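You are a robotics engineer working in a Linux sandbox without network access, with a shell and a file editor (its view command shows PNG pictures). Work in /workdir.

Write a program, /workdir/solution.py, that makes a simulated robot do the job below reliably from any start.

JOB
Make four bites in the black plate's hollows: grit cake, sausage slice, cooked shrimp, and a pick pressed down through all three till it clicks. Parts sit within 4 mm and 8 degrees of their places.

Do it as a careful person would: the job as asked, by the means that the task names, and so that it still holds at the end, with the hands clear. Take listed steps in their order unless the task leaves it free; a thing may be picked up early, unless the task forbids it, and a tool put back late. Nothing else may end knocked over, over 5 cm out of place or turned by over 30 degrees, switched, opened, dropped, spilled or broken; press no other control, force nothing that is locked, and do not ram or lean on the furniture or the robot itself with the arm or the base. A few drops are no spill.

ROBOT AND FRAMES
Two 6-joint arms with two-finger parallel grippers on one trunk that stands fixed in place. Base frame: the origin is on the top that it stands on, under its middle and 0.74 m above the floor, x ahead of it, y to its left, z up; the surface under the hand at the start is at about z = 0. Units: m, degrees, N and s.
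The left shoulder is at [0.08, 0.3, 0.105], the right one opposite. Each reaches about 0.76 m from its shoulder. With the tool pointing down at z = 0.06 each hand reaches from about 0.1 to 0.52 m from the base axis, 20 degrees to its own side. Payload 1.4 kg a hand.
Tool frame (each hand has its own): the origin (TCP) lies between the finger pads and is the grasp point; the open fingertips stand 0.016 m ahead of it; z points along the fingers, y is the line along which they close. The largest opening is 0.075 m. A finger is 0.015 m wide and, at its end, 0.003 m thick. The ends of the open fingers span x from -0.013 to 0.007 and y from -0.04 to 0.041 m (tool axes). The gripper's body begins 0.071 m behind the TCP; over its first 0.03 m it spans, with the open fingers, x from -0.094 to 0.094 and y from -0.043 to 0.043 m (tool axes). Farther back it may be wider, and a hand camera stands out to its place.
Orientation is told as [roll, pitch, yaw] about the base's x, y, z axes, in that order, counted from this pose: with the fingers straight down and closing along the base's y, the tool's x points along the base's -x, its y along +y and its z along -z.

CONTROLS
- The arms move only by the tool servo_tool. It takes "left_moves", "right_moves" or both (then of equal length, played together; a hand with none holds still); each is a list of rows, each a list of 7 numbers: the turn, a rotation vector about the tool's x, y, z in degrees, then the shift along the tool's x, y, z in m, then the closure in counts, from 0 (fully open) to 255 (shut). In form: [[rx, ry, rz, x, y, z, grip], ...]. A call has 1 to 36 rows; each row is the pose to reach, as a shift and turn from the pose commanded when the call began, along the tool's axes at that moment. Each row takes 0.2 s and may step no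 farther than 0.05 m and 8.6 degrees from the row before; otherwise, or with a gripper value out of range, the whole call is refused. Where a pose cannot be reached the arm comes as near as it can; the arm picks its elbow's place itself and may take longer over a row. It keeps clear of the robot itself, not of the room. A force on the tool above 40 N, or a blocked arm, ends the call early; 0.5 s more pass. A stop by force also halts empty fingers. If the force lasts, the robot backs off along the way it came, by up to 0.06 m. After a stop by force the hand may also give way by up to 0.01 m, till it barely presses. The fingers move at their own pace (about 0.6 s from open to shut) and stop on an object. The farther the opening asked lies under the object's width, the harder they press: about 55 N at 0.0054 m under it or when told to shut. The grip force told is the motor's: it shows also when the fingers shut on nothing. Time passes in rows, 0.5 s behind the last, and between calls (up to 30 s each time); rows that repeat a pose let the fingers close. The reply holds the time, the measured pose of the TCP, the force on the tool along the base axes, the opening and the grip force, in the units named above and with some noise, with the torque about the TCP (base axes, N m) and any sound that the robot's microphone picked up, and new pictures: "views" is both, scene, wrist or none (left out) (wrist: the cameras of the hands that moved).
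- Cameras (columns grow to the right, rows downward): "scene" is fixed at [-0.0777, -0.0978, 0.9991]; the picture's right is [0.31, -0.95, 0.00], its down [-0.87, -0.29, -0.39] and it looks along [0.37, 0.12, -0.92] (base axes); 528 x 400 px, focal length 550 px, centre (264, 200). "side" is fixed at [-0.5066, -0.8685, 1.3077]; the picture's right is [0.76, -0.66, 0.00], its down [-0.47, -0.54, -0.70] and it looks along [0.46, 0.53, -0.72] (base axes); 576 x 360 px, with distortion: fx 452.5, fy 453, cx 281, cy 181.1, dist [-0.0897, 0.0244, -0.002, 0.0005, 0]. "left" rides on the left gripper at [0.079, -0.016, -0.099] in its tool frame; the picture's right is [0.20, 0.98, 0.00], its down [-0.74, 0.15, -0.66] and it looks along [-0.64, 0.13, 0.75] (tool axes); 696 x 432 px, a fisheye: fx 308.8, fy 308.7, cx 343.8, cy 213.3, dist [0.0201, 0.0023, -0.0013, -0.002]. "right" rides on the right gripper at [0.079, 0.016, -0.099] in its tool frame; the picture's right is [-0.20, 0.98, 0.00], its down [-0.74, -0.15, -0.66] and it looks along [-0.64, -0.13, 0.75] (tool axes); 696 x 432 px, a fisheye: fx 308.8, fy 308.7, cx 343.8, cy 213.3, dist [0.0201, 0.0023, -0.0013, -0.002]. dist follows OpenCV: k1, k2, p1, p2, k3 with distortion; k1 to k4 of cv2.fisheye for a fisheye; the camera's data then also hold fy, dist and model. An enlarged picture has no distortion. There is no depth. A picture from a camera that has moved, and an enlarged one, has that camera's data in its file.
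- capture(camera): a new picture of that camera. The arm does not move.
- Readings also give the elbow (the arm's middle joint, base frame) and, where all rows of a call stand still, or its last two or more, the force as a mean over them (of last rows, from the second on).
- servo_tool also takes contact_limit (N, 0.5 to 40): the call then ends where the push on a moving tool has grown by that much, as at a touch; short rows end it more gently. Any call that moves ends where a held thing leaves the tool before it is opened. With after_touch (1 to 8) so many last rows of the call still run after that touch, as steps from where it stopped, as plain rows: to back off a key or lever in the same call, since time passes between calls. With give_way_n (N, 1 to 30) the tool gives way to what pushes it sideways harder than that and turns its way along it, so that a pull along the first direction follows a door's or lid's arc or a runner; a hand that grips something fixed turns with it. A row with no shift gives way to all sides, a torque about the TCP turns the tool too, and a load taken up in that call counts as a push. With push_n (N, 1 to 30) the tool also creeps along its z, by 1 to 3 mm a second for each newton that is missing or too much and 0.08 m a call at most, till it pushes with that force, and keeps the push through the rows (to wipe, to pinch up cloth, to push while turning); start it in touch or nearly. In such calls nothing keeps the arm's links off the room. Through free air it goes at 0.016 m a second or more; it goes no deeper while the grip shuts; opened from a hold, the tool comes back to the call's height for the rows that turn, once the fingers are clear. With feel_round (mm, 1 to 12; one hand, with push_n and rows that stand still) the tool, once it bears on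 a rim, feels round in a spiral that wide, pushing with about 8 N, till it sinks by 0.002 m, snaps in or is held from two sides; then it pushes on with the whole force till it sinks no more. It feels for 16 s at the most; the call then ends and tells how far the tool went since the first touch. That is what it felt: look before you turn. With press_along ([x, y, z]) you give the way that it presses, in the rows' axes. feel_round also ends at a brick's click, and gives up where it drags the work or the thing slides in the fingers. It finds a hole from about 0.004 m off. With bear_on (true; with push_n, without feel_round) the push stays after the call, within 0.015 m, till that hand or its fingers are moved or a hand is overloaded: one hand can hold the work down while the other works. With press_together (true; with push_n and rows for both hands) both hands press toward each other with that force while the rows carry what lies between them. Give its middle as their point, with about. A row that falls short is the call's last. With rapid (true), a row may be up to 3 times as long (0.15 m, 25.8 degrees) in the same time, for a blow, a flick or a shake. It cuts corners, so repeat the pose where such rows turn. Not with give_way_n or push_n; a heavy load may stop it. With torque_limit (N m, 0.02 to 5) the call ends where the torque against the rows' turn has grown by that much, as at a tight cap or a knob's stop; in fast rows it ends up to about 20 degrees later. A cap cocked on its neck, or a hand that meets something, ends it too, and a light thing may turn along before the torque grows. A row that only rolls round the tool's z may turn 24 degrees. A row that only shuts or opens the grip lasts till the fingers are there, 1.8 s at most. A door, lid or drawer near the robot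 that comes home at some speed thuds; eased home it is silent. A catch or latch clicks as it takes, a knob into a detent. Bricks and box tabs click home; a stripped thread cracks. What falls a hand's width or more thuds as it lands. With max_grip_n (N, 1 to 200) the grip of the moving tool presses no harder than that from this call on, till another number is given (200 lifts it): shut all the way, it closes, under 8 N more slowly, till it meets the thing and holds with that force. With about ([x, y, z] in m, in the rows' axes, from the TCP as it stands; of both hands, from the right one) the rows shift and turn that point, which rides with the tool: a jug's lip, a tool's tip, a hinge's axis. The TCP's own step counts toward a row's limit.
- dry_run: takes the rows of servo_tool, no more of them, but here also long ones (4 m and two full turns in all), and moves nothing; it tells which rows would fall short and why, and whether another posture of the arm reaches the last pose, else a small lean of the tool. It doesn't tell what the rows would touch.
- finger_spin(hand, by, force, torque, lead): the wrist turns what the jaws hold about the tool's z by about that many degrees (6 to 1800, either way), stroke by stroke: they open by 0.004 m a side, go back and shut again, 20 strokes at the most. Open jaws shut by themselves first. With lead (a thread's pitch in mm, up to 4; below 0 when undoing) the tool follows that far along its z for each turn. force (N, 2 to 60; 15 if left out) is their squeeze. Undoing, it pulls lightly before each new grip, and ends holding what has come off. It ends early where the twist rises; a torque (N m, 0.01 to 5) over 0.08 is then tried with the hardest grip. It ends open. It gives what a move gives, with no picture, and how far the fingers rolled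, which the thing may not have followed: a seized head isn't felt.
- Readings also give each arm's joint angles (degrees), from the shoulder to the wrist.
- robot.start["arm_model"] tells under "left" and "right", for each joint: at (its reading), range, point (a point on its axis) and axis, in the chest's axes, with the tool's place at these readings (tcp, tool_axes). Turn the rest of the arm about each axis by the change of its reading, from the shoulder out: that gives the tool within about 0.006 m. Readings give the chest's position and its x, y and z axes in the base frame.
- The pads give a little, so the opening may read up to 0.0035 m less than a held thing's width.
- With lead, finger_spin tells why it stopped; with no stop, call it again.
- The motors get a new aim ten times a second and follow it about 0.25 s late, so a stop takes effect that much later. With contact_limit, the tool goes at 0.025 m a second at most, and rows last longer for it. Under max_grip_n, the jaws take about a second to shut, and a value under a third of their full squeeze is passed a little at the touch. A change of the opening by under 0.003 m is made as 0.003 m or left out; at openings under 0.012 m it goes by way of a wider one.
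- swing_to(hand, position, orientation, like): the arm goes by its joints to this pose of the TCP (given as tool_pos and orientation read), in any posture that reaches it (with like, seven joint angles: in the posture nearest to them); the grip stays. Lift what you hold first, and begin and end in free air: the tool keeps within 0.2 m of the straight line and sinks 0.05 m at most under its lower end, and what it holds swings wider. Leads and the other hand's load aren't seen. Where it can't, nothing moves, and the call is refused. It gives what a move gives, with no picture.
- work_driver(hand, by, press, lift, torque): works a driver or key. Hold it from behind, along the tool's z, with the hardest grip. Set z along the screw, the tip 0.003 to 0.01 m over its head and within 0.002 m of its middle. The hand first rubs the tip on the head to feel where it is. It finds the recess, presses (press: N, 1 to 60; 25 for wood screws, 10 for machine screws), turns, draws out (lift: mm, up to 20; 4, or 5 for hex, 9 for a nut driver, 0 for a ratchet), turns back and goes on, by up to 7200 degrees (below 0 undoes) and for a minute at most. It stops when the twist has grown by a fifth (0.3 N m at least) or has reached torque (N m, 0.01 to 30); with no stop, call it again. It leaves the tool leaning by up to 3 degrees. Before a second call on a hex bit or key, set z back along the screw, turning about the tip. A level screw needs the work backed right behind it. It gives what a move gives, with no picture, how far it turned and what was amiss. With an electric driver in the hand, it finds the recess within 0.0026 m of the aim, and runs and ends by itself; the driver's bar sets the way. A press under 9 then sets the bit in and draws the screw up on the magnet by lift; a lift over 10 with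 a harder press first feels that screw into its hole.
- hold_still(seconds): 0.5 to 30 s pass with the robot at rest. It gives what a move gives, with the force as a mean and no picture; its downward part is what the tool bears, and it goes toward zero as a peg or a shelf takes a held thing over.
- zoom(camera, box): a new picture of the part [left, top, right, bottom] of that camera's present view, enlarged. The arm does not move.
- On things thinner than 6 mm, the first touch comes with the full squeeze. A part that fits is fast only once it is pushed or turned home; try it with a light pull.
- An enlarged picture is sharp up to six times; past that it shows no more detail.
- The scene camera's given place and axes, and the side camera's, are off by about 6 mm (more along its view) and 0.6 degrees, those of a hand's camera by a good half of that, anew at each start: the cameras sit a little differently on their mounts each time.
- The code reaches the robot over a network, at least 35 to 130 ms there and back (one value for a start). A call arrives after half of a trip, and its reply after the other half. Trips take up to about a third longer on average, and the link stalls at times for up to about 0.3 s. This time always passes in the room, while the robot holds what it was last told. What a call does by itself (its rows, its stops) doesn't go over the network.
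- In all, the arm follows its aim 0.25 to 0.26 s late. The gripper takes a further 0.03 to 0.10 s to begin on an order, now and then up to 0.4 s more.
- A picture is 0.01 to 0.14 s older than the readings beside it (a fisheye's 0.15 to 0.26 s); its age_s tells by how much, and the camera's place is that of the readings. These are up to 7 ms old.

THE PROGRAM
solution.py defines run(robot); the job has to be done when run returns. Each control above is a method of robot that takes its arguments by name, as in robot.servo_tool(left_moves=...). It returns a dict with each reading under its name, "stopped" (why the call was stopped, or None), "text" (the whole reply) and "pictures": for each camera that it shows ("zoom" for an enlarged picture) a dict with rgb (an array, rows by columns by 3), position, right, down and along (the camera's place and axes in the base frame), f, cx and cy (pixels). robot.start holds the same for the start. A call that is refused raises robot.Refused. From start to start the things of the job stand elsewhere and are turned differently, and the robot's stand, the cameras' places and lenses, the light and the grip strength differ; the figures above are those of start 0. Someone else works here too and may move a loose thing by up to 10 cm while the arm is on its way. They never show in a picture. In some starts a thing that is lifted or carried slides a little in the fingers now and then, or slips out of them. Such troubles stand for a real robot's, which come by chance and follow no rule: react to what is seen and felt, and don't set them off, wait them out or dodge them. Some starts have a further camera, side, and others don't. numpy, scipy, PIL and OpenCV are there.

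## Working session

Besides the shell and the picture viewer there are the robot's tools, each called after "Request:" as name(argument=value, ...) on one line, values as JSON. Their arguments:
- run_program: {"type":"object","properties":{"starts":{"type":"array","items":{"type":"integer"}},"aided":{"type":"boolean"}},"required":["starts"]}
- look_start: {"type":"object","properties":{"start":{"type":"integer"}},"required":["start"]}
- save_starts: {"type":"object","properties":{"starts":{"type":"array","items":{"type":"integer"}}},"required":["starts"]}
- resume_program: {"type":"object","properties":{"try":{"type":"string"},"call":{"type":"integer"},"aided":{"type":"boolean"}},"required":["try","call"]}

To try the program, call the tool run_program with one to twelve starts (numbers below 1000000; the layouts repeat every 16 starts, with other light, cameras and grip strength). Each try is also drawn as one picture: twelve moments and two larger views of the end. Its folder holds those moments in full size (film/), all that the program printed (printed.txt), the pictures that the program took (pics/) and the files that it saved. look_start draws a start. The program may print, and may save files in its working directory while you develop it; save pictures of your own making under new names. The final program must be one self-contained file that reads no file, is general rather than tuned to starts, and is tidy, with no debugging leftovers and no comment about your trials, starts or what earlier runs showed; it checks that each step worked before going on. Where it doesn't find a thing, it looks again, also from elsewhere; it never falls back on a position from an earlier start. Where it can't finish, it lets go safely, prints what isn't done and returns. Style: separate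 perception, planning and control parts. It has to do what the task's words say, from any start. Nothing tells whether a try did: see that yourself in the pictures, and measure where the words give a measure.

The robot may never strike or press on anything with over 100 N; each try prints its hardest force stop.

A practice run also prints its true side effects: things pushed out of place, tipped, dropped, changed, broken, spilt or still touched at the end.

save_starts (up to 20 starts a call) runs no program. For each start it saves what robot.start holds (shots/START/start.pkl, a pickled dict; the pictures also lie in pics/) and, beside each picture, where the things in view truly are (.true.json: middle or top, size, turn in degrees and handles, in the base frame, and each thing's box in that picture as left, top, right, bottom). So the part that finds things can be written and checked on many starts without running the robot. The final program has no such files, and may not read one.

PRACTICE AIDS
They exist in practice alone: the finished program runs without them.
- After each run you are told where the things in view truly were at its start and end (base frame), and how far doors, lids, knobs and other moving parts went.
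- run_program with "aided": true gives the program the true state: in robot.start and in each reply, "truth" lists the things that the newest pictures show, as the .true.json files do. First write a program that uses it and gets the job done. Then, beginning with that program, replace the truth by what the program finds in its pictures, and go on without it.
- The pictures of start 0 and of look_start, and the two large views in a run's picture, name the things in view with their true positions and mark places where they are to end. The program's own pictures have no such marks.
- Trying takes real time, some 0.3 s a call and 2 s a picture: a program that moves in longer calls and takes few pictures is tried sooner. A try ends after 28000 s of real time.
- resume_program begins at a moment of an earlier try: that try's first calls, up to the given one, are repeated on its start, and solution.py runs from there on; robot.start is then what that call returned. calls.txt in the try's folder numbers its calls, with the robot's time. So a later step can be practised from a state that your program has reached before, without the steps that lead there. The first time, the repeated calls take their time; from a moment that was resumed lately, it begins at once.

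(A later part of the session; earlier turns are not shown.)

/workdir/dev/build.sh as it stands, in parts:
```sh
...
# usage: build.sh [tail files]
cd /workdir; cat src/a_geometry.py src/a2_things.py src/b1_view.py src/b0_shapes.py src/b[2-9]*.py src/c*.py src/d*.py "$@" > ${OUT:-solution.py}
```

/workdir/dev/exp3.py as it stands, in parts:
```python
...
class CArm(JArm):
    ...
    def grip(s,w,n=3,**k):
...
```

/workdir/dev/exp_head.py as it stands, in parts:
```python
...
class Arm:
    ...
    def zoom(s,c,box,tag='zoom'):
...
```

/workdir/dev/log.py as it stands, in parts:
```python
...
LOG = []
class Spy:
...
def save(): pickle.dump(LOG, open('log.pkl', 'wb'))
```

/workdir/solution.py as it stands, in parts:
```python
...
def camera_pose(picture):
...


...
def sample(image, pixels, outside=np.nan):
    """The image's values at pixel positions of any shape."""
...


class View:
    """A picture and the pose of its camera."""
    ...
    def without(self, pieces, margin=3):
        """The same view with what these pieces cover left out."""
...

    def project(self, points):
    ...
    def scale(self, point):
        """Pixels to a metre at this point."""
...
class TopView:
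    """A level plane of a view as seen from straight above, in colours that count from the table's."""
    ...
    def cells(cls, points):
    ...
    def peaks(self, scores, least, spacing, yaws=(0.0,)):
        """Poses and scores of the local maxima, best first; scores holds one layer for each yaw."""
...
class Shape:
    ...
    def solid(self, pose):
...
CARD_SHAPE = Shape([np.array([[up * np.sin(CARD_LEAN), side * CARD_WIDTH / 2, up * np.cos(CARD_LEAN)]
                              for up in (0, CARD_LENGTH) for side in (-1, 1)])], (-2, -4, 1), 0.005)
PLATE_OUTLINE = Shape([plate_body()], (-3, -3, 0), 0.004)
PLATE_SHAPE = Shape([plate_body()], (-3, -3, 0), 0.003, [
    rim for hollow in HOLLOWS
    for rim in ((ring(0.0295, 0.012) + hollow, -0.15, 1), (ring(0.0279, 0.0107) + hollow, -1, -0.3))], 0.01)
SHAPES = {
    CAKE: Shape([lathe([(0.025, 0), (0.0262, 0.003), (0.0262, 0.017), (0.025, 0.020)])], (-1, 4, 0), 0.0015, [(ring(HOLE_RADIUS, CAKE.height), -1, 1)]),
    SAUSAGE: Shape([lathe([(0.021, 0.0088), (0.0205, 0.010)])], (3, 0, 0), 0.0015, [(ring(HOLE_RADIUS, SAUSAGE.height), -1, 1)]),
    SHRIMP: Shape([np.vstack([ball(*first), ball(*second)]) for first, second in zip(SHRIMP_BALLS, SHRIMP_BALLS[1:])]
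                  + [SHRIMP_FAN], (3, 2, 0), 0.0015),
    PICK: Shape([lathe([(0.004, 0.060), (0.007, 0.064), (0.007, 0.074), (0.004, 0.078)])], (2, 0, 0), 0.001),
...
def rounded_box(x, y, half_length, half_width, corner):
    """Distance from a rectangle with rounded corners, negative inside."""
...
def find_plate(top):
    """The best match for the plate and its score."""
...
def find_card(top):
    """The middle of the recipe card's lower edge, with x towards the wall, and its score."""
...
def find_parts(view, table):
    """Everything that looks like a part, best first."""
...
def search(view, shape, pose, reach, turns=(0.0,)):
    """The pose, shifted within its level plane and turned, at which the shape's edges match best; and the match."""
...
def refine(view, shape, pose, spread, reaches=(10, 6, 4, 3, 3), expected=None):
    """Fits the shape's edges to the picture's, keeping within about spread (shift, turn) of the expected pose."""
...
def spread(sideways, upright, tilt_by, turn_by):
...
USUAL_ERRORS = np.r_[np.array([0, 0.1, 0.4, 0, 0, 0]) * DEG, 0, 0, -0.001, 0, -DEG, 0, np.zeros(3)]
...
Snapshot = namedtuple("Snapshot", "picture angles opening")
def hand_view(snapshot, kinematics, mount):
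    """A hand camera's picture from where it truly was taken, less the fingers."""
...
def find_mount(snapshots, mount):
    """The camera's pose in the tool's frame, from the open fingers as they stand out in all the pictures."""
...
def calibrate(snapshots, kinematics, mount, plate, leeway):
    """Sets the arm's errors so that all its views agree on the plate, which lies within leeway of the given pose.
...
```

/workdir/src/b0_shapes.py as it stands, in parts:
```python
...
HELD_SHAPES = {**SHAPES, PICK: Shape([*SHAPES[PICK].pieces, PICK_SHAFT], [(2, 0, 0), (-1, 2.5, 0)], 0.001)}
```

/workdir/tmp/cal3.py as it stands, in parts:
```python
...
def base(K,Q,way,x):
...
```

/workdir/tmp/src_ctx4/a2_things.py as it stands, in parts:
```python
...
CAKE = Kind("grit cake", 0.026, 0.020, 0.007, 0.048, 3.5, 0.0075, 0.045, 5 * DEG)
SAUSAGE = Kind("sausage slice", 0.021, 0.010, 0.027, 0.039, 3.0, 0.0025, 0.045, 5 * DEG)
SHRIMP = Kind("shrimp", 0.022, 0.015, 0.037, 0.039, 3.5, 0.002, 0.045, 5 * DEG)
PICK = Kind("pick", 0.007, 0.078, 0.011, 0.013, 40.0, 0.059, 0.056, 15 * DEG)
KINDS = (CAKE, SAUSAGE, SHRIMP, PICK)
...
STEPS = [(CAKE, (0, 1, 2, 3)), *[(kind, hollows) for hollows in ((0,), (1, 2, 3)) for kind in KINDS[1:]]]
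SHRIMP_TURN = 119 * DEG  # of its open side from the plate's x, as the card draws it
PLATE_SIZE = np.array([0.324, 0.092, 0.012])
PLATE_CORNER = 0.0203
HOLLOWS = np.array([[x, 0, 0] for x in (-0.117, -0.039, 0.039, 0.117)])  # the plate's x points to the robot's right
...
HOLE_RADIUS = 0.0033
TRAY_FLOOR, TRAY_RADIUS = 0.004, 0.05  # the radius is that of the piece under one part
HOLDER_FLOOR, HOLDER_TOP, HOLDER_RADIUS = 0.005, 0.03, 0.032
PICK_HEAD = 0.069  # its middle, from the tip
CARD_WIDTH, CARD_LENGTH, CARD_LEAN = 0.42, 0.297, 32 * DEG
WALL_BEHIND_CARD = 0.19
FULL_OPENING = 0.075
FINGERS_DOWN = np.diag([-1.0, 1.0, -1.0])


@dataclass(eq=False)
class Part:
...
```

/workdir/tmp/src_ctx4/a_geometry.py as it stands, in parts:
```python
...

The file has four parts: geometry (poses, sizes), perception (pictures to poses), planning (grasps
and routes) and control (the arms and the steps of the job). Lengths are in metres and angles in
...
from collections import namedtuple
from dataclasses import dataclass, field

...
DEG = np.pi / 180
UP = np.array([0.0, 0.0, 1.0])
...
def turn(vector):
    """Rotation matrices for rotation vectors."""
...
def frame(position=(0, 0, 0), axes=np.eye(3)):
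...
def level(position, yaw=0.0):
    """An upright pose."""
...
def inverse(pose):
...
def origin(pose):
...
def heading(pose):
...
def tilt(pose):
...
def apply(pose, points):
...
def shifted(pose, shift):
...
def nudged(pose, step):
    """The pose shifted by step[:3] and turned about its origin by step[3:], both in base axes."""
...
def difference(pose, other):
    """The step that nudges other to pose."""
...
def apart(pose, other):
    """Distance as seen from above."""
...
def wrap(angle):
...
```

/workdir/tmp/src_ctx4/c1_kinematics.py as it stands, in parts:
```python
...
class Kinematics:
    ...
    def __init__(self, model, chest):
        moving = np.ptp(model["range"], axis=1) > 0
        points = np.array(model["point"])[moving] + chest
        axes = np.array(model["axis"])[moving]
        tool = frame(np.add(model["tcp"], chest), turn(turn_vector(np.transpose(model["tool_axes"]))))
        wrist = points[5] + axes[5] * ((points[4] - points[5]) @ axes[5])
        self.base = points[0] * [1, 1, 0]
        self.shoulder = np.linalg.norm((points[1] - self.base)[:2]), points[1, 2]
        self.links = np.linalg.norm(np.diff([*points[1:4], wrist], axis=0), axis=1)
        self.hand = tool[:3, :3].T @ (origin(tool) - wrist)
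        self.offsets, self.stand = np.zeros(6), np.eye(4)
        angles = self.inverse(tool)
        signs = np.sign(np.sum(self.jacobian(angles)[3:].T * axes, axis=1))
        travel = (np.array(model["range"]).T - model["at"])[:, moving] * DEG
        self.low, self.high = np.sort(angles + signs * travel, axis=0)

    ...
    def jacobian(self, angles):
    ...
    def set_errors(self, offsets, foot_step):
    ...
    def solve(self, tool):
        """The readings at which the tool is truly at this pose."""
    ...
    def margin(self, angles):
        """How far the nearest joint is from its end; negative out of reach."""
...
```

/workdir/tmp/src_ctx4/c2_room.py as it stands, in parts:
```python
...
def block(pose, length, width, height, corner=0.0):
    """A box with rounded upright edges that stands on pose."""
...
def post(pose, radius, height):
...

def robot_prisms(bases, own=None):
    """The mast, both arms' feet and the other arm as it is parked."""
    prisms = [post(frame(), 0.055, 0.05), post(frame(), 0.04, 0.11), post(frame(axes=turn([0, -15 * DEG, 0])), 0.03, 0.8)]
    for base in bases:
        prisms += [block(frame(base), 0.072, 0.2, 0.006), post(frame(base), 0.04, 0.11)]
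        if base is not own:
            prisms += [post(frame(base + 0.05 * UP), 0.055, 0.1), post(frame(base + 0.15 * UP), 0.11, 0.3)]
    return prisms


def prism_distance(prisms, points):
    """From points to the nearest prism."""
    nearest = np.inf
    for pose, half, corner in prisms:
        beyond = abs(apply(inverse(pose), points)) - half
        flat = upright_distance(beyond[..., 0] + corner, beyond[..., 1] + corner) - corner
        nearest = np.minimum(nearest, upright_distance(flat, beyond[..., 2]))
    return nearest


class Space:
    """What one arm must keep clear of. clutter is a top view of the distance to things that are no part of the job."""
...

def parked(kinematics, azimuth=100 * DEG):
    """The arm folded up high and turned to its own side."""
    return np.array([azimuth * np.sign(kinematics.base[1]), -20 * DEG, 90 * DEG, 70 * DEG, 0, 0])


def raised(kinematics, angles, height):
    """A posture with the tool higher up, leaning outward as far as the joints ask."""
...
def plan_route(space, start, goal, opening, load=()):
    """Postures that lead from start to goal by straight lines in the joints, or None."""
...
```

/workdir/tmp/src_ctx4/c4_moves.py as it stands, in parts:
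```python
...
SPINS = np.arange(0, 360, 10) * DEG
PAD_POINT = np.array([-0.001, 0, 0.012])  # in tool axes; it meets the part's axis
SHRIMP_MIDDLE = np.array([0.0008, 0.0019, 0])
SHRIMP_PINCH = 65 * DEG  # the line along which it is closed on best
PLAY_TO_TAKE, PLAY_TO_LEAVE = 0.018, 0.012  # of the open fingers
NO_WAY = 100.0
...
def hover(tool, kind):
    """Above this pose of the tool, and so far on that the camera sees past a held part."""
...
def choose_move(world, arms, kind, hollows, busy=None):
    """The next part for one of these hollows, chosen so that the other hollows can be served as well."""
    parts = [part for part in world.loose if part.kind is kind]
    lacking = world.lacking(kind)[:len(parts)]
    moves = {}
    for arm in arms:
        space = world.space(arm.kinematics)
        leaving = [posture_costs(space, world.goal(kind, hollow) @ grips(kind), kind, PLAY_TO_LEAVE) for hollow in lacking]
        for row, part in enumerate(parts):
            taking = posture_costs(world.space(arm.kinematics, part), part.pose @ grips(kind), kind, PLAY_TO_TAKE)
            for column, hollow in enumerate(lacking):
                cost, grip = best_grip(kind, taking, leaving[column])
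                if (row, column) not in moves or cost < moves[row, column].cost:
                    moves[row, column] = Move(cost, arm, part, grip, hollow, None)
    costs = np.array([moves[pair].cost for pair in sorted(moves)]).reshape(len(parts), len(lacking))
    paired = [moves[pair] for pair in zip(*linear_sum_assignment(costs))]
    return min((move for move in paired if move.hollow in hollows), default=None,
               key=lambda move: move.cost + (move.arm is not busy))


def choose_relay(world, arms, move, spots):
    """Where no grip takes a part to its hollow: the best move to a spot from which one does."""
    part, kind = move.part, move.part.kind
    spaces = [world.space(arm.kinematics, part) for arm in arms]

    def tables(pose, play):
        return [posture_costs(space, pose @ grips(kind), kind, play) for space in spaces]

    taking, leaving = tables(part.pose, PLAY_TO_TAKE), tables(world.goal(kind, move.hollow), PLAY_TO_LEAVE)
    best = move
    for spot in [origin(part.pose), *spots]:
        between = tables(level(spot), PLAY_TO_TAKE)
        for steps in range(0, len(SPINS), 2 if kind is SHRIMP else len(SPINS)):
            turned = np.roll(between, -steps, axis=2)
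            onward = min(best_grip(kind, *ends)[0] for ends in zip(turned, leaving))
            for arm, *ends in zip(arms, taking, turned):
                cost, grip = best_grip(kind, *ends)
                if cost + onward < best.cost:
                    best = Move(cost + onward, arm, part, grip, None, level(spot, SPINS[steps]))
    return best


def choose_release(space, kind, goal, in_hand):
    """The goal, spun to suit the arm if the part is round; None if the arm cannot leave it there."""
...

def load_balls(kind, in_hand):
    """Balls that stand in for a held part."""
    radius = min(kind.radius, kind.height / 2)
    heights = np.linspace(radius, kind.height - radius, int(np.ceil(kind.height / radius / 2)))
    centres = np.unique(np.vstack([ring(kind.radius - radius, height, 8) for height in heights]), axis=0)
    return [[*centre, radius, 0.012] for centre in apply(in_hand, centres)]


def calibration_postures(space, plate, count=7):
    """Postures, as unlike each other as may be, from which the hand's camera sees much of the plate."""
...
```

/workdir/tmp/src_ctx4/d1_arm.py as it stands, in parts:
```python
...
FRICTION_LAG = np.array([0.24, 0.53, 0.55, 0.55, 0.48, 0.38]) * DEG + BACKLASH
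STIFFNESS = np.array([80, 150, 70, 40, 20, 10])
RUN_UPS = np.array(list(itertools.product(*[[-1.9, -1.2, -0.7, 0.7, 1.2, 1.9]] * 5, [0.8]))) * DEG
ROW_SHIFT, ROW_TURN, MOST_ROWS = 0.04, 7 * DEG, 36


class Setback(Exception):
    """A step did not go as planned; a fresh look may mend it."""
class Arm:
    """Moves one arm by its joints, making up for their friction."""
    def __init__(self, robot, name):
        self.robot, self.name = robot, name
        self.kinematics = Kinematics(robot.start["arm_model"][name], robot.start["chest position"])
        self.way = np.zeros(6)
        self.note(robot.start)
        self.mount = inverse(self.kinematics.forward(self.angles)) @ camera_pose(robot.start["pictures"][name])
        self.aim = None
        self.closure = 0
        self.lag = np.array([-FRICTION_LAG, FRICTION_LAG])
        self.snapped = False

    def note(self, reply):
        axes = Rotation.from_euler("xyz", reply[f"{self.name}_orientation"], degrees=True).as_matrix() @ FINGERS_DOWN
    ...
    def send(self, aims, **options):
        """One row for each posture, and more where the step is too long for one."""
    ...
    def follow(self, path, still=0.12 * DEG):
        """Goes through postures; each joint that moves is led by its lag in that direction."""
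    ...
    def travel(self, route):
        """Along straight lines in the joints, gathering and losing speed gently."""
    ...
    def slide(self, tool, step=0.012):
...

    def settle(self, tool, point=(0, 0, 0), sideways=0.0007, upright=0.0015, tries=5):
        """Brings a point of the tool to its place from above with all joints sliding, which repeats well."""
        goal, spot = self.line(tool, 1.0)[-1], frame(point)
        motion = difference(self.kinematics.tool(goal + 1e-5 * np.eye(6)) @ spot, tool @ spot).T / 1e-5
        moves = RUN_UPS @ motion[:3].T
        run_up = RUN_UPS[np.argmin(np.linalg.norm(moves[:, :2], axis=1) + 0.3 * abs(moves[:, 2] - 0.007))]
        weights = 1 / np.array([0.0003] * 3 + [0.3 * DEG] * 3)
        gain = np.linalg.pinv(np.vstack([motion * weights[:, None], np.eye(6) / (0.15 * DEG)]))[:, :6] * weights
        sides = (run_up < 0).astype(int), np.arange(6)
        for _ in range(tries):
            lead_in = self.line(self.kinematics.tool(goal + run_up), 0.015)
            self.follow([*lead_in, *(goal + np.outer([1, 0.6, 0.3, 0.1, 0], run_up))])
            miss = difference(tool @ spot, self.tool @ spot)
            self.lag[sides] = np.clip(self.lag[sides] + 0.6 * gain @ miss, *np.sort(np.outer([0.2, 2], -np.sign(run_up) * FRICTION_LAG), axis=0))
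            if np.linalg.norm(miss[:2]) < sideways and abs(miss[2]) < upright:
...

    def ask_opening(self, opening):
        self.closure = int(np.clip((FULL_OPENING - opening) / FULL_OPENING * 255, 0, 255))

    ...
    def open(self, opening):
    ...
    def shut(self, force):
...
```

```bash
cd /workdir; export OMP_NUM_THREADS=1; cat > src/b5_measure.py <<'E'


SURE = 0.5  # the share of a thing's edges that must be met


def trial_turns(kind):
    return np.arange(-24, 25, 8) * DEG if kind is SHRIMP else (0.0,)


def measure_part(view, part, reach):
    """A part that stands within reach of where it is expected. Its score is the share of its edges that were met."""
    shape = SHAPES[part.kind]
    pose = search(view, shape, part.pose, reach, trial_turns(part.kind))[0]
    fit = refine(view, shape, pose, spread(0.01, 0.0015, 0.1, 20 if part.kind is SHRIMP else 0.01))
    return Part(part.kind, level(origin(fit.pose), heading(fit.pose)), fit.support)


def measure_held(view, part, tool):
    """A part in the fingers, which may have slid and turned between the pads."""
    shape, across, upward = HELD_SHAPES[part.kind], tool[:3, 1], part.pose[:3, 2]
    axes = np.column_stack([np.cross(across, upward), across, upward])
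    lever = apply(tool, PAD_POINT) - origin(part.pose)
    freedom = np.block([[axes, np.cross(lever, axes.T).T], [0 * axes, axes]]) * [
        0.003, 0.0007, 0.003, 1 * DEG, 3 * DEG, (6 if part.kind is SHRIMP else 0.01) * DEG]
    pose = search(view, shape, part.pose, 0.01, trial_turns(part.kind))[0]
    fit = refine(view, shape, pose, freedom @ freedom.T, (14, 10, 6, 4, 3, 3), part.pose)
    return Part(part.kind, fit.pose, fit.support)


def measure_plate(view, plate):
    """The plate in a hand's view, near where it is expected."""
    pose = search(view, PLATE_SHAPE, plate, 0.012)[0]
    return refine(view, PLATE_SHAPE, pose, spread(0.004, 0.0015, 0.1, 1))


def solids(parts):
    return [piece for part in parts for piece in HELD_SHAPES[part.kind].solid(part.pose)]
E
python - <<'E'
p='src/a2_things.py';s=open(p).read()
s=s.replace("FINGERS_DOWN = np.diag([-1.0, 1.0, -1.0])\n","FINGERS_DOWN = np.diag([-1.0, 1.0, -1.0])\nPAD_POINT = np.array([-0.001, 0, 0.012])  # in tool axes; it meets a held part's axis\n")
open(p,'w').write(s)
p='src/a_geometry.py';s=open(p).read()
s=s.replace("import dataclass, field","import dataclass")
open(p,'w').write(s)

p='src/c2_room.py';s=open(p).read()
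a=s.index("def robot_prisms");b=s.index("def prism_distance")
s=s[:a]+'''def robot_prisms(arms, own=None):
    """The mast, both arms' feet and, but for the one that moves, the arms as they are parked."""
    feet = [level(apply(arm.stand, arm.base) * [1, 1, 0]) for arm in arms]
    mast = level(np.mean([origin(foot) - arm.base for arm, foot in zip(arms, feet)], axis=0))
    prisms = [post(mast, 0.055, 0.05), post(mast, 0.04, 0.11), post(mast @ frame(axes=turn([0, -15 * DEG, 0])), 0.03, 0.8)]
    for arm, foot in zip(arms, feet):
        prisms += [block(foot, 0.072, 0.2, 0.006), post(foot, 0.04, 0.11)]
        if arm is not own:
            prisms += [post(shifted(foot, 0.05 * UP), 0.055, 0.1), post(shifted(foot, 0.15 * UP), 0.11, 0.3)]
    return prisms


'''+s[b:]
open(p,'w').write(s)

p='src/c1_kinematics.py';s=open(p).read()
s=s.replace("""        self.offsets, self.stand = np.zeros(6), np.eye(4)
""","""        self.set_errors(USUAL_ERRORS[:6], USUAL_ERRORS[6:12])
""")
open(p,'w').write(s)

p='src/c4_moves.py';s=open(p).read()
s=s.replace("PAD_POINT = np.array([-0.001, 0, 0.012])  # in tool axes; it meets the part's axis\n","")
s=s.replace('''    """The next part for one of these hollows, chosen so that the other hollows can be served as well."""
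    parts = [part for part in world.loose if part.kind is kind]
    lacking = world.lacking(kind)[:len(parts)]
    moves = {}
    for arm in arms:
        space = world.space(arm.kinematics)
''','''    """The next part for one of these hollows, chosen so that the other hollows can be served as well."""
    parts = [part for part in world.loose if part.kind is kind]
    lacking = world.lacking(kind)[:len(parts)]
    strays = [part for part in parts if world.on_plate(part)]
    if strays:
        parts, lacking = strays[:1], [min(hollows, key=lambda hollow: apart(world.site(hollow), strays[0].pose))]
    moves = {}
    for arm in arms:
        space = world.space(arm.kinematics, *strays[:1])
''')
open(p,'w').write(s)
E
cat > src/c3_world.py <<'E'


class World:
    """What is known of the table, in the scene camera's reckoning. A bite's parts have their poses in its hollow's frame."""

    def __init__(self, arms):
        self.arms = arms
        self.plate, self.card, self.clutter = None, None, None
        self.loose, self.stands, self.spots = [], [], []
        self.bites = [[] for _ in HOLLOWS]

    def site(self, hollow):
        return self.plate @ frame(HOLLOWS[hollow])

    def stack(self, hollow):
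        return [Part(part.kind, self.site(hollow) @ part.pose) for part in self.bites[hollow]]

    def placed(self):
        return [part for hollow in range(len(HOLLOWS)) for part in self.stack(hollow)]

    def lacking(self, kind):
        return [hollow for hollow, bite in enumerate(self.bites) if len(bite) <= KINDS.index(kind)]

    def next_step(self):
        """The kind of part that the card asks for next and the hollows that it may go to; None when all is done."""
        for kind, hollows in STEPS:
            waiting = [hollow for hollow in self.lacking(kind) if hollow in hollows]
            if waiting:
                return kind, waiting
        return None

    def on_plate(self, part):
        return rounded_box(*origin(inverse(self.plate) @ part.pose)[:2], *PLATE_SIZE[:2] / 2, PLATE_CORNER) < 0

    def goal(self, kind, hollow):
        """A sausage slice and a pick go over the holes beneath them, the others in the hollow's middle."""
        holes = [origin(part.pose) for part in self.bites[hollow][:2] if kind in (SAUSAGE, PICK)] or [UP]
        return self.site(hollow) @ level([*np.mean(holes, axis=0)[:2], kind.seat], SHRIMP_TURN)

    def prisms(self, but=None, slack=0.003):
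        """All things on the table but one, those that are less well known taken as wider by slack."""
        card = self.card @ frame(axes=turn([0, CARD_LEAN, 0])) @ frame([0.1, 0, 0])
        prisms = [block(card, 0.2 + 2 * slack, CARD_WIDTH + 2 * slack, CARD_LENGTH),
                  block(self.card @ frame([WALL_BEHIND_CARD + 0.5, 0, 0]), 1, 3, 1),
                  block(self.plate, *PLATE_SIZE, PLATE_CORNER), *self.stands]
        prisms += [post(part.pose, part.kind.radius + slack, part.kind.height) for part in self.loose if part is not but]
        return prisms + [post(part.pose, part.kind.radius, part.kind.height) for part in self.placed()]

    def space(self, kinematics, but=None, slack=0.003):
        return Space(kinematics, self.prisms(but, slack) + robot_prisms(self.arms, kinematics), self.clutter)

    def map_table(self, tops):
        """Notes the holder and tray, the clutter and the free spots from top views, of which the first is the newest."""
        bare = tops[0].bare()
        self.stands = [stand for stand in self.stands if not sample(np.uint8(bare), TopView.cells(origin(stand.pose)[None]), 0)]
        for part in self.loose:
            foot = level(origin(part.pose) * [1, 1, 0])
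            if part.kind in STANDS and not self.on_plate(part) and all(apart(foot, stand.pose) > 0.01 for stand in self.stands):
                self.stands.append(post(foot, *STANDS[part.kind]))
        distance = prism_distance(self.prisms() + robot_prisms(self.arms), tops[0].points)
        clear = np.uint8((distance < 0.045) | np.any([top.bare() for top in tops], axis=0) | ~np.any([top.seen for top in tops], axis=0))
        outside, inside = (cv2.distanceTransform(mask, cv2.DIST_L2, 5) for mask in (clear, 1 - clear))
        self.clutter = np.minimum(outside - inside, 1000) * TopView.STEP
        free = np.minimum(cv2.distanceTransform(np.uint8(bare), cv2.DIST_L2, 5) * TopView.STEP, distance)
        between_arms = (abs(tops[0].points[..., 1]) < 0.3) & (abs(tops[0].points[..., 0] - 0.25) < 0.2)
        self.spots = [origin(pose) for pose, _ in tops[0].peaks([free * between_arms], 0.04, 0.07)]
E
python - <<'E'
p='/workdir/src/a2_things.py';s=open(p).read()
s=s.replace('''TRAY_FLOOR, TRAY_RADIUS = 0.004, 0.05  # the radius is that of the piece under one part
HOLDER_FLOOR, HOLDER_TOP, HOLDER_RADIUS = 0.005, 0.03, 0.032
''','''TRAY_FLOOR, HOLDER_FLOOR = 0.004, 0.005
STANDS = {SHRIMP: (0.05, 0.001), PICK: (0.032, 0.03)}  # radius and height of the piece of tray or holder under one part
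''')
open(p,'w').write(s)

p='/workdir/src/d1_arm.py';s=open(p).read()
s=s.replace("ROW_SHIFT, ROW_TURN, MOST_ROWS = 0.04, 7 * DEG, 36\n","ROW_SHIFT, ROW_TURN, MOST_ROWS = 0.04, 7 * DEG, 36\nHAND_BOX = [194, 4, 494, 304]  # the part of a hand's picture with the fingertips and what lies under them\n")
s=s.replace('''    def settle(self,''','''    def rise(self, height, step=0.008):
        """Straight up, as far as the arm can."""
        path = self.kinematics.solve(shifted(self.tool, np.outer(np.linspace(0, height, 2 + int(height / step))[1:], UP)))
        self.follow(path[np.logical_and.accumulate(self.kinematics.margin(path) > 2 * DEG)])

    def settle(self,''')
s=s.replace('''    def ask_opening(self''','''    def press(self, tool, forces):
        """Presses straight down from this pose, harder step by step, until something clicks. Tells whether it did."""
        self.snapped, drift = False, np.zeros(6)
        for force in forces:
            drift[2] = difference(self.tool, tool)[2] - 0.001
            angles = self.kinematics.solve(nudged(tool, drift))
            torques = -force * self.kinematics.jacobian(angles)[2]
            aim = angles + torques / STIFFNESS + np.clip(torques / 0.5, -1, 1) * FRICTION_LAG
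            self.send(self.aim + np.outer([1 / 3, 2 / 3, 1, 1, 1], aim - self.aim))
            if self.snapped:
                break
            drift += [0.6, 0.6, 0, 0.4, 0.4, 0.4] * difference(tool, self.tool)
        self.send(np.linspace(self.aim, self.angles, 4)[1:])
        return self.snapped

    def snapshot(self):
        return Snapshot(self.robot.zoom(camera=self.name, box=HAND_BOX)["pictures"]["zoom"], self.angles, self.opening)

    def look(self):
        return hand_view(self.snapshot(), self.kinematics, self.mount)

    def ask_opening(self''')
open(p,'w').write(s)
E
cat > src/d2_job.py <<'E'


LOOKOUT_AZIMUTHS = np.array([40, -20, -80, 145, 100]) * DEG
MOST_SETBACKS = 14


class Job:
    """Surveys the table and moves the parts one by one, checking each."""

    def __init__(self, robot):
        self.robot = robot
        self.arms = [Arm(robot, name) for name in ("right", "left")]
        self.world = World([arm.kinematics for arm in self.arms])
        self.scene_pose = camera_pose(robot.start["pictures"]["scene"])
        self.busy = None  # the arm that is not parked
        self.move, self.in_hand = None, None  # of the part that is held

    # ------------------------------------------------------------------ getting about

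    def go(self, arm, posture, slack=0.003):
        """Takes an arm to a posture, with the other one parked."""
        if self.busy is not arm:
            self.park()
        load = load_balls(self.move.part.kind, self.in_hand) if self.move and self.move.arm is arm else ()
        opening = max(arm.opening, FULL_OPENING * (1 - arm.closure / 255))
        route = plan_route(self.world.space(arm.kinematics, slack=slack), arm.angles, posture, opening, load)
        if route is None:
            raise Setback(f"the {arm.name} arm has no free way")
        self.busy = arm
        arm.travel(route)

    def park(self):
        if self.busy:
            self.go(self.busy, parked(self.busy.kinematics))
            self.busy = None

    def fold_arms(self):
        """Parks the arms before anything is known of the table: up first, then aside."""
        for arm in self.arms:
            kinematics = arm.kinematics
            folded = np.r_[arm.angles[0], parked(kinematics)[1:4], arm.angles[4:]]
            arm.travel([arm.angles, *raised(kinematics, arm.angles, 0.07), folded, parked(kinematics)])

    # ------------------------------------------------------------------ looking

    def scene_view(self):
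        return View(self.robot.capture(camera="scene")["pictures"]["scene"], self.scene_pose)

    def close_up(self, camera, whole, point):
        middle, half = whole.project(point), max(0.06 * whole.scale(point), 50)
        box = np.clip([middle - half, middle + half], 0, whole.rgb.shape[1::-1]).astype(int).ravel().tolist()
        return View(self.robot.zoom(camera=camera, box=box)["pictures"]["zoom"], whole.pose)

    def locate_plate(self, view):
        """The first time, the plate's size also tells how high the scene camera is."""
        first = self.world.plate is None
        guess = find_plate(TopView(view, PLATE_SIZE[2]))[0]
        fit = refine(view, PLATE_OUTLINE, guess, spread(0.01, 0.01 if first else 0.0001, 0.01, 3), (5, 4, 3, 2))
        if fit.support < SURE:
            raise Setback("the plate is not to be seen")
        self.world.plate = level(origin(fit.pose) * [1, 1, 0], heading(fit.pose))
        view.pose = self.scene_pose = shifted(self.scene_pose, -origin(fit.pose) * UP)

    def locate_card(self, top):
        fit = refine(top.view, CARD_SHAPE, find_card(top)[0], spread(0.02, 0.0001, 0.01, 3), (10, 8, 6, 4, 3))
        if fit.support < SURE:
            raise Setback("the recipe card is not to be seen")
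        self.world.card = fit.pose

    def add_parts(self, camera, whole, table):
        """Adds the loose parts that a view shows, each confirmed in a close-up."""
        world, parts = self.world, list(self.world.loose)
        for candidate in find_parts(whole, table):
            known = [part for part in parts + world.placed() if part.kind is candidate.kind]
            if self.wanted(candidate.kind) > 0 and all(apart(part.pose, candidate.pose) > 0.02 for part in known):
                view = self.close_up(camera, whole, apply(candidate.pose, candidate.kind.height * UP))
                parts.append(measure_part(view, candidate, 0.008))
        world.loose = []
        for part in sorted(parts, key=lambda part: -part.score):
            if part.score > SURE and self.short_of(part.kind) and all(apart(part.pose, other.pose) > 0.02 for other in world.loose):
                world.loose.append(part)

    def wanted(self, kind):
        return len(self.world.lacking(kind)) - bool(self.move and self.move.part.kind is kind)

    def short_of(self, kind):
        return sum(part.kind is kind for part in self.world.loose) < self.wanted(kind)

    def survey(self):
        """Finds everything afresh with the arms parked."""
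        self.park()
        view = self.scene_view()
        self.locate_plate(view)
        top = TopView(view, 0.0)
        self.locate_card(top)
        self.world.loose = []
        self.add_parts("scene", view, top.table)
        self.world.map_table([top, TopView(View(self.robot.start["pictures"]["scene"], self.scene_pose), 0.0)])

    def search_further(self):
        """While parts are missing, each arm swings round to uncover the table and to look for itself."""
        for arm, azimuth in itertools.product(self.arms, LOOKOUT_AZIMUTHS):
            if not any(self.short_of(kind) for kind in KINDS):
                break
            self.go(arm, lookout(arm.kinematics, azimuth))
            whole = Snapshot(self.robot.capture(camera=arm.name)["pictures"][arm.name], arm.angles, arm.opening)
            self.add_parts("scene", self.scene_view(), None)
            self.add_parts(arm.name, hand_view(whole, arm.kinematics, arm.mount), None)

    def calibrate_arm(self, arm):
        """Finds an arm's errors from its views of the plate, and ties it to the scene camera there."""
        kinematics, plate, snapshots = arm.kinematics, self.world.plate, []
        arm.ask_opening(FULL_OPENING)
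        for posture in calibration_postures(self.world.space(kinematics, slack=0.02), plate):
            self.go(arm, posture, 0.02)
            snapshots.append(arm.snapshot())
        self.park()
        self.locate_plate(self.scene_view())
        if len(snapshots) < 4 or apart(plate, self.world.plate) > 0.003:
            raise Setback("the plate was not seen often enough in one place")
        mount, support = find_mount(snapshots, arm.mount)
        mount, seen, misfits = calibrate(snapshots, kinematics, mount, plate, 0.012)
        if support < SURE or np.sum(misfits < 6) < len(misfits) - 1:
            kinematics.set_errors(USUAL_ERRORS[:6], USUAL_ERRORS[6:12])
            raise Setback(f"the {arm.name} hand's views of the plate do not agree")
        arm.mount, arm.calibrated, kinematics.stand = mount, True, plate @ inverse(seen) @ kinematics.stand

    # ------------------------------------------------------------------ taking

    def choose(self, kind, hollows):
        move = choose_move(self.world, self.arms, kind, hollows, self.busy)
        if move is None:
            raise Setback(f"no {kind.name} is to be found")
        if move.cost >= NO_WAY:
            move = choose_relay(self.world, self.arms, move)
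        if move.cost >= NO_WAY:
            raise Setback(f"a {kind.name} lies out of reach")
        return move

    def sight(self, move):
        """Brings the open hand over the part and looks. Tells whether the part lies as planned for."""
        arm, part, kind = move.arm, move.part, move.part.kind
        if self.busy is not arm:
            self.park()
        arm.ask_opening(kind.width + PLAY_TO_TAKE)
        self.go(arm, arm.kinematics.solve(hover(part.pose @ move.grip, kind)))
        seen = measure_part(arm.look(), part, 0.02)
        if seen.score < SURE:
            raise Setback(f"a {kind.name} is no longer where it was seen")
        miss, part.pose = difference(seen.pose, part.pose), seen.pose
        return np.linalg.norm(miss[:2]) < 0.009 and abs(miss[5]) < 10 * DEG

    def take(self, move):
        arm, part, kind = move.arm, move.part, move.part.kind
        tool = part.pose @ move.grip
        for height, within in ((0.005, 0.002), (0, 0.001)):
            miss = arm.settle(shifted(tool, height * UP), PAD_POINT, within, within)
            if np.linalg.norm(miss[:3]) > 0.004:
                raise Setback(f"the fingers did not get round a {kind.name}")
        arm.shut(kind.force)
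        if not arm.holds(kind):
            arm.open(kind.width + PLAY_TO_TAKE)
            raise Setback(f"the fingers did not close on a {kind.name}")
        self.world.loose.remove(part)
        off_middle = (origin(inverse(arm.tool) @ part.pose) - origin(inverse(move.grip)))[1]
        self.move, self.in_hand = move, frame([0, -off_middle, 0]) @ inverse(arm.tool) @ part.pose
        arm.rise(kind.lift)
        self.check_load()

    def check_load(self):
        """Measures how the held part sits in the fingers, and returns the rest of that view."""
        arm, kind = self.move.arm, self.move.part.kind
        view = arm.look()
        held = measure_held(view, Part(kind, arm.tool @ self.in_hand), arm.tool)
        if not arm.holds(kind) or held.score < SURE:
            raise Setback(f"the {kind.name} does not sit in the fingers")
        self.in_hand = inverse(arm.tool) @ held.pose
        return view.without(solids([held]), 5)

    # ------------------------------------------------------------------ placing

    def target(self):
        move = self.move
        return move.spot if move.hollow is None else self.world.goal(move.part.kind, move.hollow)

    def align(self, view, hollow):
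        """Puts the plate where this view shows the hollow, or the part on top in it."""
        world, stack = self.world, self.world.stack(hollow)
        if stack:
            seen = measure_part(view, stack[-1], 0.012)
            plate, support = shifted(world.plate, origin(seen.pose) - origin(stack[-1].pose)), seen.score
        else:
            plate, _, support = measure_plate(view.without(solids(world.placed()), 5), world.plate)
        if support < SURE or apart(plate @ frame(HOLLOWS[hollow]), world.site(hollow)) > 0.01:
            raise Setback(f"hollow {hollow + 1} does not look as it should")
        world.plate = plate

    def bring(self):
        """Carries the held part over its target and looks at both. Returns the pose for the part."""
        arm, kind = self.move.arm, self.move.part.kind
        goal = choose_release(self.world.space(arm.kinematics), kind, self.target(), self.in_hand)
        if goal is None:
            raise Setback(f"the {kind.name} cannot be left as it is held")
        spin = inverse(self.target()) @ goal
        self.go(arm, arm.kinematics.solve(hover(goal @ inverse(self.in_hand), kind)))
        view = self.check_load()
        if self.move.hollow is not None:
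            self.align(view, self.move.hollow)
        return self.target() @ spin

    def set_down(self, arm, tool):
        arm.settle(shifted(tool, 0.007 * UP), origin(self.in_hand))
        arm.settle(shifted(tool, -0.0005 * UP), origin(self.in_hand), tries=1)

    def thread(self, arm, tool):
        """Leads the pick's tip through the shrimp's curl and down the holes."""
        for height in (0.046, 0.03):
            arm.settle(shifted(tool, height * UP), origin(self.in_hand))
        for height in (0.018, 0.005):
            arm.slide(shifted(tool, height * UP), 0.004)
            if difference(arm.tool, tool)[2] > height + 0.004:
                raise Setback("the pick missed the hole")

    def place(self):
        move, arm, kind = self.move, self.move.arm, self.move.part.kind
        goal = self.bring()
        tool = goal @ inverse(self.in_hand)
        if kind is not PICK:
            self.set_down(arm, tool)
        else:
            self.thread(arm, tool)
            if move.hollow is not None and not arm.press(tool, range(3, 31, 3)):
                raise Setback("the pick did not click")
        self.move = None
        arm.open(arm.opening + 0.002 + PLAY_TO_LEAVE)
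        arm.rise(kind.lift)
        arm.slide(hover(tool, kind))
        self.inspect(arm, Part(kind, goal), move.hollow)

    def inspect(self, arm, part, hollow):
        """A part that was let go counts for its bite if it sits well; else it is loose again."""
        seen = measure_part(arm.look(), part, 0.012)
        if seen.score < SURE:
            raise Setback(f"the {part.kind.name} is not where it was left")
        if hollow is not None and (part.kind is PICK or sits_well(seen, part, self.world.site(hollow))):
            self.world.bites[hollow].append(Part(part.kind, inverse(self.world.site(hollow)) @ seen.pose))
        else:
            self.world.loose.append(seen)

    # ------------------------------------------------------------------ the whole

    def take_stock(self):
        """Gets clear of the work and finds out how things stand."""
        if self.busy:
            self.busy.rise(max(0.14 - origin(self.busy.tool)[2], 0.01))
        if self.move and not self.move.arm.holds(self.move.part.kind):
            self.move = None
        self.survey()
        for arm in self.arms:
            if not arm.calibrated:
                self.calibrate_arm(arm)
        self.search_further()

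    def build(self):
        for _ in range(4 * len(KINDS) * len(HOLLOWS)):
            if self.move:
                self.place()
            elif step := self.world.next_step():
                move = self.choose(*step)
                if self.sight(move):
                    self.take(move)
            else:
                return

    def work(self):
        self.fold_arms()
        for _ in range(MOST_SETBACKS):
            try:
                self.take_stock()
                self.build()
                break
            except Setback as setback:
                print(f"Setback: {setback}.")
        self.park()

    def report(self):
        for hollow, bite in enumerate(self.world.bites):
            lacks = ", ".join(kind.name for kind in KINDS[len(bite):])
            print(f"Bite {hollow + 1}:", f"not done, it lacks: {lacks}." if lacks else "done.")


def run(robot):
    job = Job(robot)
    job.work()
    job.report()
E
python - <<'E'
p='/workdir/src/d1_arm.py';s=open(p).read()
s=s.replace("        self.snapped = False\n\n    def note","        self.snapped = self.calibrated = False\n\n    def note")
s+='''
    def holds(self, kind):
        return self.closure == 255 and abs(self.opening - kind.width) < 0.2 * kind.width
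'''
open(p,'w').write(s)
p='/workdir/src/c2_room.py';s=open(p).read()
s=s.replace('''def parked(kinematics, azimuth=100 * DEG):
    """The arm folded up high and turned to its own side."""
    return np.array([azimuth * np.sign(kinematics.base[1]), -20 * DEG, 90 * DEG, 70 * DEG, 0, 0])
''','''def parked(kinematics):
    """The arm folded up high and turned to its own side."""
    return np.array([100 * np.sign(kinematics.base[1]), -20, 90, 70, 0, 0]) * DEG


def lookout(kinematics, azimuth):
    """A posture from which the hand's camera looks down on the table; azimuth counts towards the arm's own side."""
    side = np.sign(kinematics.base[1])
    return np.array([azimuth * side, -20 * DEG, 95 * DEG, 95 * DEG, 0, 90 * DEG * side])
''')
open(p,'w').write(s)
p='/workdir/src/c4_moves.py';s=open(p).read()
s=s.replace("def choose_relay(world, arms, move, spots):","def choose_relay(world, arms, move):").replace("[origin(part.pose), *spots]","[origin(part.pose), *world.spots]")
s=s.replace('''def load_balls(''','''def sits_well(seen, meant, site):
    """Whether a part lies safely within the job's limits, and so that a pick will pass."""
    return apart(seen.pose, site) < 0.0028 and apart(seen.pose, meant.pose) < 0.0022 and (
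        abs(wrap(heading(seen.pose) - heading(meant.pose))) < 5 * DEG)


def load_balls(''')
open(p,'w').write(s)
E
cat > dev/trace.py <<'E'


# ---- dev trace
_KN={'grit cake':CAKE,'sausage slice':SAUSAGE,'cooked shrimp':SHRIMP,'bamboo pick':PICK}
_U=np.array([1e3,1e3,1e3,1/DEG,1/DEG,1/DEG]);_G={}
def _f(x,n=1): return '['+' '.join('%.*f'%(n,v) for v in np.ravel(x))+']'
def P(*a):
    open('trace.txt','a').write('%d %.0f '%(_G['r'].n,_G['r'].clock)+' '.join(map(str,a))+'\n')
def _keep(tag,view,**k):
    LOG.append(dict(tag=tag,n=_G['r'].n,pose=view.pose,hidden=np.packbits(view.hidden),truth=_G['r'].truth,**k))
def _wrapf(name,after):
    f=globals()[name]
    def g(*a,**k):
        r=f(*a,**k);after(r,*a,**k);return r
    globals()[name]=g
def _wrapm(cls,name,after=None,before=None):
    f=getattr(cls,name)
    def g(*a,**k):
        if before: before(*a,**k)
        r=f(*a,**k)
        if after: after(r,*a,**k)
        return r
    setattr(cls,name,g)
def _true(kind,pose):
    """truth of the nearest such part relative to the true plate, in my plate frame; and mine"""
    T=_G['r'].truth;W=_G['job'].world
    if not T or W.plate is None: return ''
    for t in T:
        if 'plate' in t['name']: _G['plate']=level([*t['centre'][:2],0],(t['yaw']%180-180)*DEG)
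    C=[t for t in T if _KN.get(t['name']) is kind]
    if not C or 'plate' not in _G: return ''
    mine=inverse(W.plate)@pose;loc=[apply(inverse(_G['plate']),[*t['centre'][:2],t['foot_top_z'][0]]) for t in C];i=np.argmin([np.linalg.norm(l-origin(mine)) for l in loc])
    return 'vs true %s tilt %s'%(_f((origin(mine)-loc[i])*1e3),C[i].get('tilt'))+(' yaw %.0f'%(wrap(heading(mine)-C[i]['yaw']*DEG+heading(_G['plate']))/DEG) if kind is SHRIMP else '')
def _mp(r,view,part,reach,*a):
    P('  measure',part.kind.name[:4],_f(origin(r.pose),3),'d',_f((difference(r.pose,part.pose)*_U)[[0,1,2,5]]),'sup %.2f'%r.score,'cand %.2f'%part.score,_true(r.kind,r.pose));_keep('part',view,kind=part.kind.name,prior=part.pose,reach=reach,result=r.pose,score=r.score)
def _mh(r,view,part,tool):
    P('  held',part.kind.name[:4],'d(tool)',_f(difference(inverse(tool)@r.pose,inverse(tool)@part.pose)*_U),'sup %.2f'%r.score,'tilt %.1f'%(tilt(r.pose)/DEG),_true(r.kind,r.pose));_keep('held',view,kind=part.kind.name,prior=part.pose,tool=tool,result=r.pose,score=r.score)
def _ml(r,view,plate):
    P('  plate d',_f(difference(r.pose,plate)*_U),'sup %.2f'%r.support);_keep('plate',view,prior=plate,result=r.pose)
_wrapf('measure_part',_mp);_wrapf('measure_held',_mh);_wrapf('measure_plate',_ml)
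_wrapf('calibrate',lambda r,s,K,m,p,l:P('calib',_f(r[2]),'plate d',_f(difference(r[1],p)*_U),'off',_f(K.offsets/DEG)))
_wrapm(Arm,'settle',lambda r,a,*b,**k:P('  settle',_f(r*_U),'calls',_G['r'].n-_G['n0']),lambda *a,**k:_G.update(n0=_G['r'].n))
_wrapm(Arm,'shut',lambda r,a,f:P('  shut %.4f %.1f N'%(a.opening,a.squeeze)))
_wrapm(Arm,'press',lambda r,a,t,f:P('  press',r,_f(difference(a.tool,t)*_U),'calls',_G['r'].n-_G['n0']),lambda a,t,f:(_G.update(n0=_G['r'].n),P('  before press',_f(difference(a.tool,t)*_U))))
_wrapm(Job,'choose',lambda m,*a:P('MOVE',m.part.kind.name,m.arm.name,_f(origin(m.part.pose),3),'->',m.hollow if m.spot is None else _f(origin(m.spot),3),'cost %.1f lean %.0f'%(m.cost,np.arccos(-m.grip[2,2])/DEG)))
def _sv(r,j):
    W=j.world;P('survey plate',_f(origin(W.plate),3),'%.1f'%(heading(W.plate)/DEG),'card',_f(origin(W.card),3),[sum(p.kind is k for p in W.loose) for k in KINDS],'spots',len(W.spots))
    cv2.imwrite('clutter%d.png'%_G['r'].n,np.uint8(np.clip(128+W.clutter*2000,0,255)).T[::-1,::-1])
_wrapm(Job,'survey',_sv)
def _ins(r,j,arm,part,h):
    if h is not None and len(j.world.bites[h])>KINDS.index(part.kind): p=j.world.bites[h][-1].pose;P('PLACED',part.kind.name,h,_f(origin(p)*1e3),'%.1f'%((heading(p)-SHRIMP_TURN)/DEG) if part.kind is SHRIMP else '')
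    else: P('LEFT LOOSE',part.kind.name,h)
_wrapm(Job,'inspect',_ins)
_wrapm(Job,'__init__',lambda r,j,robot:_G.update(job=j))
_si=Setback.__init__
def _sb(s,m): _si(s,m);P('SETBACK',m)
Setback.__init__=_sb
_run=run
def run(robot):
    _G['r']=r=Spy(robot);t0=time.time()
    try: _run(r)
    except Exception: traceback.print_exc();P(traceback.format_exc())
    finally: save();print('calls',r.n,'clock',r.clock,'real %.0f cpu %.0f'%(time.time()-t0,time.process_time()))
E
dev/build.sh dev/log.py dev/trace.py; python -m pyflakes solution.py 2>&1 | head; python -c "import solution"
```

```text
python3.13: No module named pyflakes
```

Request:
run_program(starts=[0], aided=true)

```text
start 0: the program ran to its end; ended at 1462 s after 2440 calls; force stops 0; side effects: none; picture: runs/020_start0/film.png
truly, at the start (base frame, m): long stoneware plate middle [0.274, 0.011, 0.006], turned -92.0 degrees; grit cake middle [0.212, 0.391, 0.01], turned 170.0 degrees; sausage slice middle [0.097, 0.176, 0.005], turned -150.0 degrees; cooked shrimp middle [0.407, 0.193, 0.011], turned -83.0 degrees; grit cake middle [0.114, 0.072, 0.01], turned 99.0 degrees; sausage slice middle [0.378, 0.432, 0.005], turned -38.0 degrees; cooked shrimp middle [0.404, 0.115, 0.011], turned 7.0 degrees; grit cake middle [0.249, 0.272, 0.01], turned -54.0 degrees; sausage slice middle [0.161, -0.103, 0.005], turned -109.0 degrees; cooked shrimp middle [0.399, 0.039, 0.011], turned 122.0 degrees; grit cake middle [-0.003, 0.154, 0.01], turned -169.0 degrees; sausage slice middle [0.157, -0.295, 0.005], turned -13.0 degrees; cooked shrimp middle [0.393, -0.04, 0.011], turned -163.0 degrees; bamboo pick middle [0.245, -0.213, 0.044], turned -123.0 degrees; bamboo pick middle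 [0.283, -0.238, 0.044], turned -123.0 degrees; bamboo pick middle [0.322, -0.263, 0.044], turned -123.0 degrees
truly, at the end (base frame, m): long stoneware plate middle [0.274, 0.011, 0.006], turned -92.0 degrees; grit cake middle [0.212, 0.391, 0.01], turned 170.0 degrees; sausage slice middle [0.097, 0.176, 0.005], turned -150.0 degrees; cooked shrimp middle [0.407, 0.193, 0.011], turned -83.0 degrees; grit cake middle [0.269, -0.106, 0.017], turned 153.0 degrees; sausage slice middle [0.378, 0.432, 0.005], turned -38.0 degrees; cooked shrimp middle [0.404, 0.115, 0.011], turned 7.0 degrees; grit cake middle [0.273, -0.027, 0.017], turned -149.0 degrees; sausage slice middle [0.161, -0.103, 0.005], turned -109.0 degrees; cooked shrimp middle [0.399, 0.039, 0.011], turned 122.0 degrees; grit cake middle [-0.003, 0.154, 0.01], turned -169.0 degrees; sausage slice middle [0.157, -0.295, 0.005], turned -13.0 degrees; cooked shrimp middle [0.393, -0.04, 0.011], turned -163.0 degrees; bamboo pick middle [0.245, -0.213, 0.044], turned -123.0 degrees; bamboo pick middle [0.283, -0.238, 0.044], turned -123.0 degrees; bamboo pick middle [0.322, -0.263, 0.044], turned -123.0 degrees
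oached as far as the arm can: row 1 (row 1: the arm would meet the robot's body; short by 0.008 m and 2.0 degrees)"] None
Setback: the left arm stopped: out of reach.
  !! 1307 952.1 servo_tool ["left hand out of reach, approached as far as the arm can: row 27 (row 27: the arm would meet the robot's body; short by 0.005 m and 1.0 degrees)"] None
Setback: the left arm stopped: out of reach.
  !! 1429 1007.3 servo_tool ["left hand out of reach, approached as far as the arm can: row 26 (row 26: the arm would meet the robot's body; short by 0.003 m and 1.0 degrees)"] None
Setback: the left arm stopped: out of reach.
  !! 1548 1062.1 servo_tool ["left hand out of reach, approached as far as the arm can: row 28 (row 28: the arm would meet the robot's body; short by 0.005 m and 1.0 degrees)"] None
Setback: the left arm stopped: out of reach.
  !! 1669 1117.3 servo_tool ["left hand out of reach, approached as far as the arm can: row 26 (row 26: the arm would meet the robot's body; short by 0.006 m and 1.0 degrees)"] None
Setback: the left arm stopped: out of reach.
  !! 1793 1174.5 servo_tool ["left hand out of reach, approached as far as the arm can: row 28 (row 28: the arm would meet the robot's body; short by 0.005 m and 1.0 degrees)"] None
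Setback: the left arm stopped: out of reach.
  !! 1994 1258.3 servo_tool ["left hand out of reach, approached as far as the arm can: row 23 (row 23: the arm would meet the robot's body; short by 0.004 m and 2.0 degrees)"] None
Setback: the left arm stopped: out of reach.
  !! 2189 1340.5 servo_tool ["left hand out of reach, approached as far as the arm can: row 24 (row 24: the arm would meet the robot's body; short by 0.004 m and 1.0 degrees)"] None
Setback: the left arm stopped: out of reach.
  !! 2314 1397.5 servo_tool ["left hand out of reach, approached as far as the arm can: row 28 (row 28: the arm would meet the robot's body; short by 0.007 m and 1.0 degrees)"] None
Setback: the left arm stopped: out of reach.
  !! 2435 1454.3 servo_tool ["left hand out of reach, approached as far as the arm can: row 29 (row 29: the arm would meet the robot's body; short by 0.01 m and 2.0 degrees)"] None
Setback: the left arm stopped: out of reach.
Bite 1: not done, it lacks: grit cake, sausage slice, shrimp, pick.
Bite 2: not done, it lacks: grit cake, sausage slice, shrimp, pick.
Bite 3: not done, it lacks: sausage slice, shrimp, pick.
Bite 4: not done, it lacks: sausage slice, shrimp, pick.
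calls 2437 clock 1461.7 real 1677 cpu 291
```

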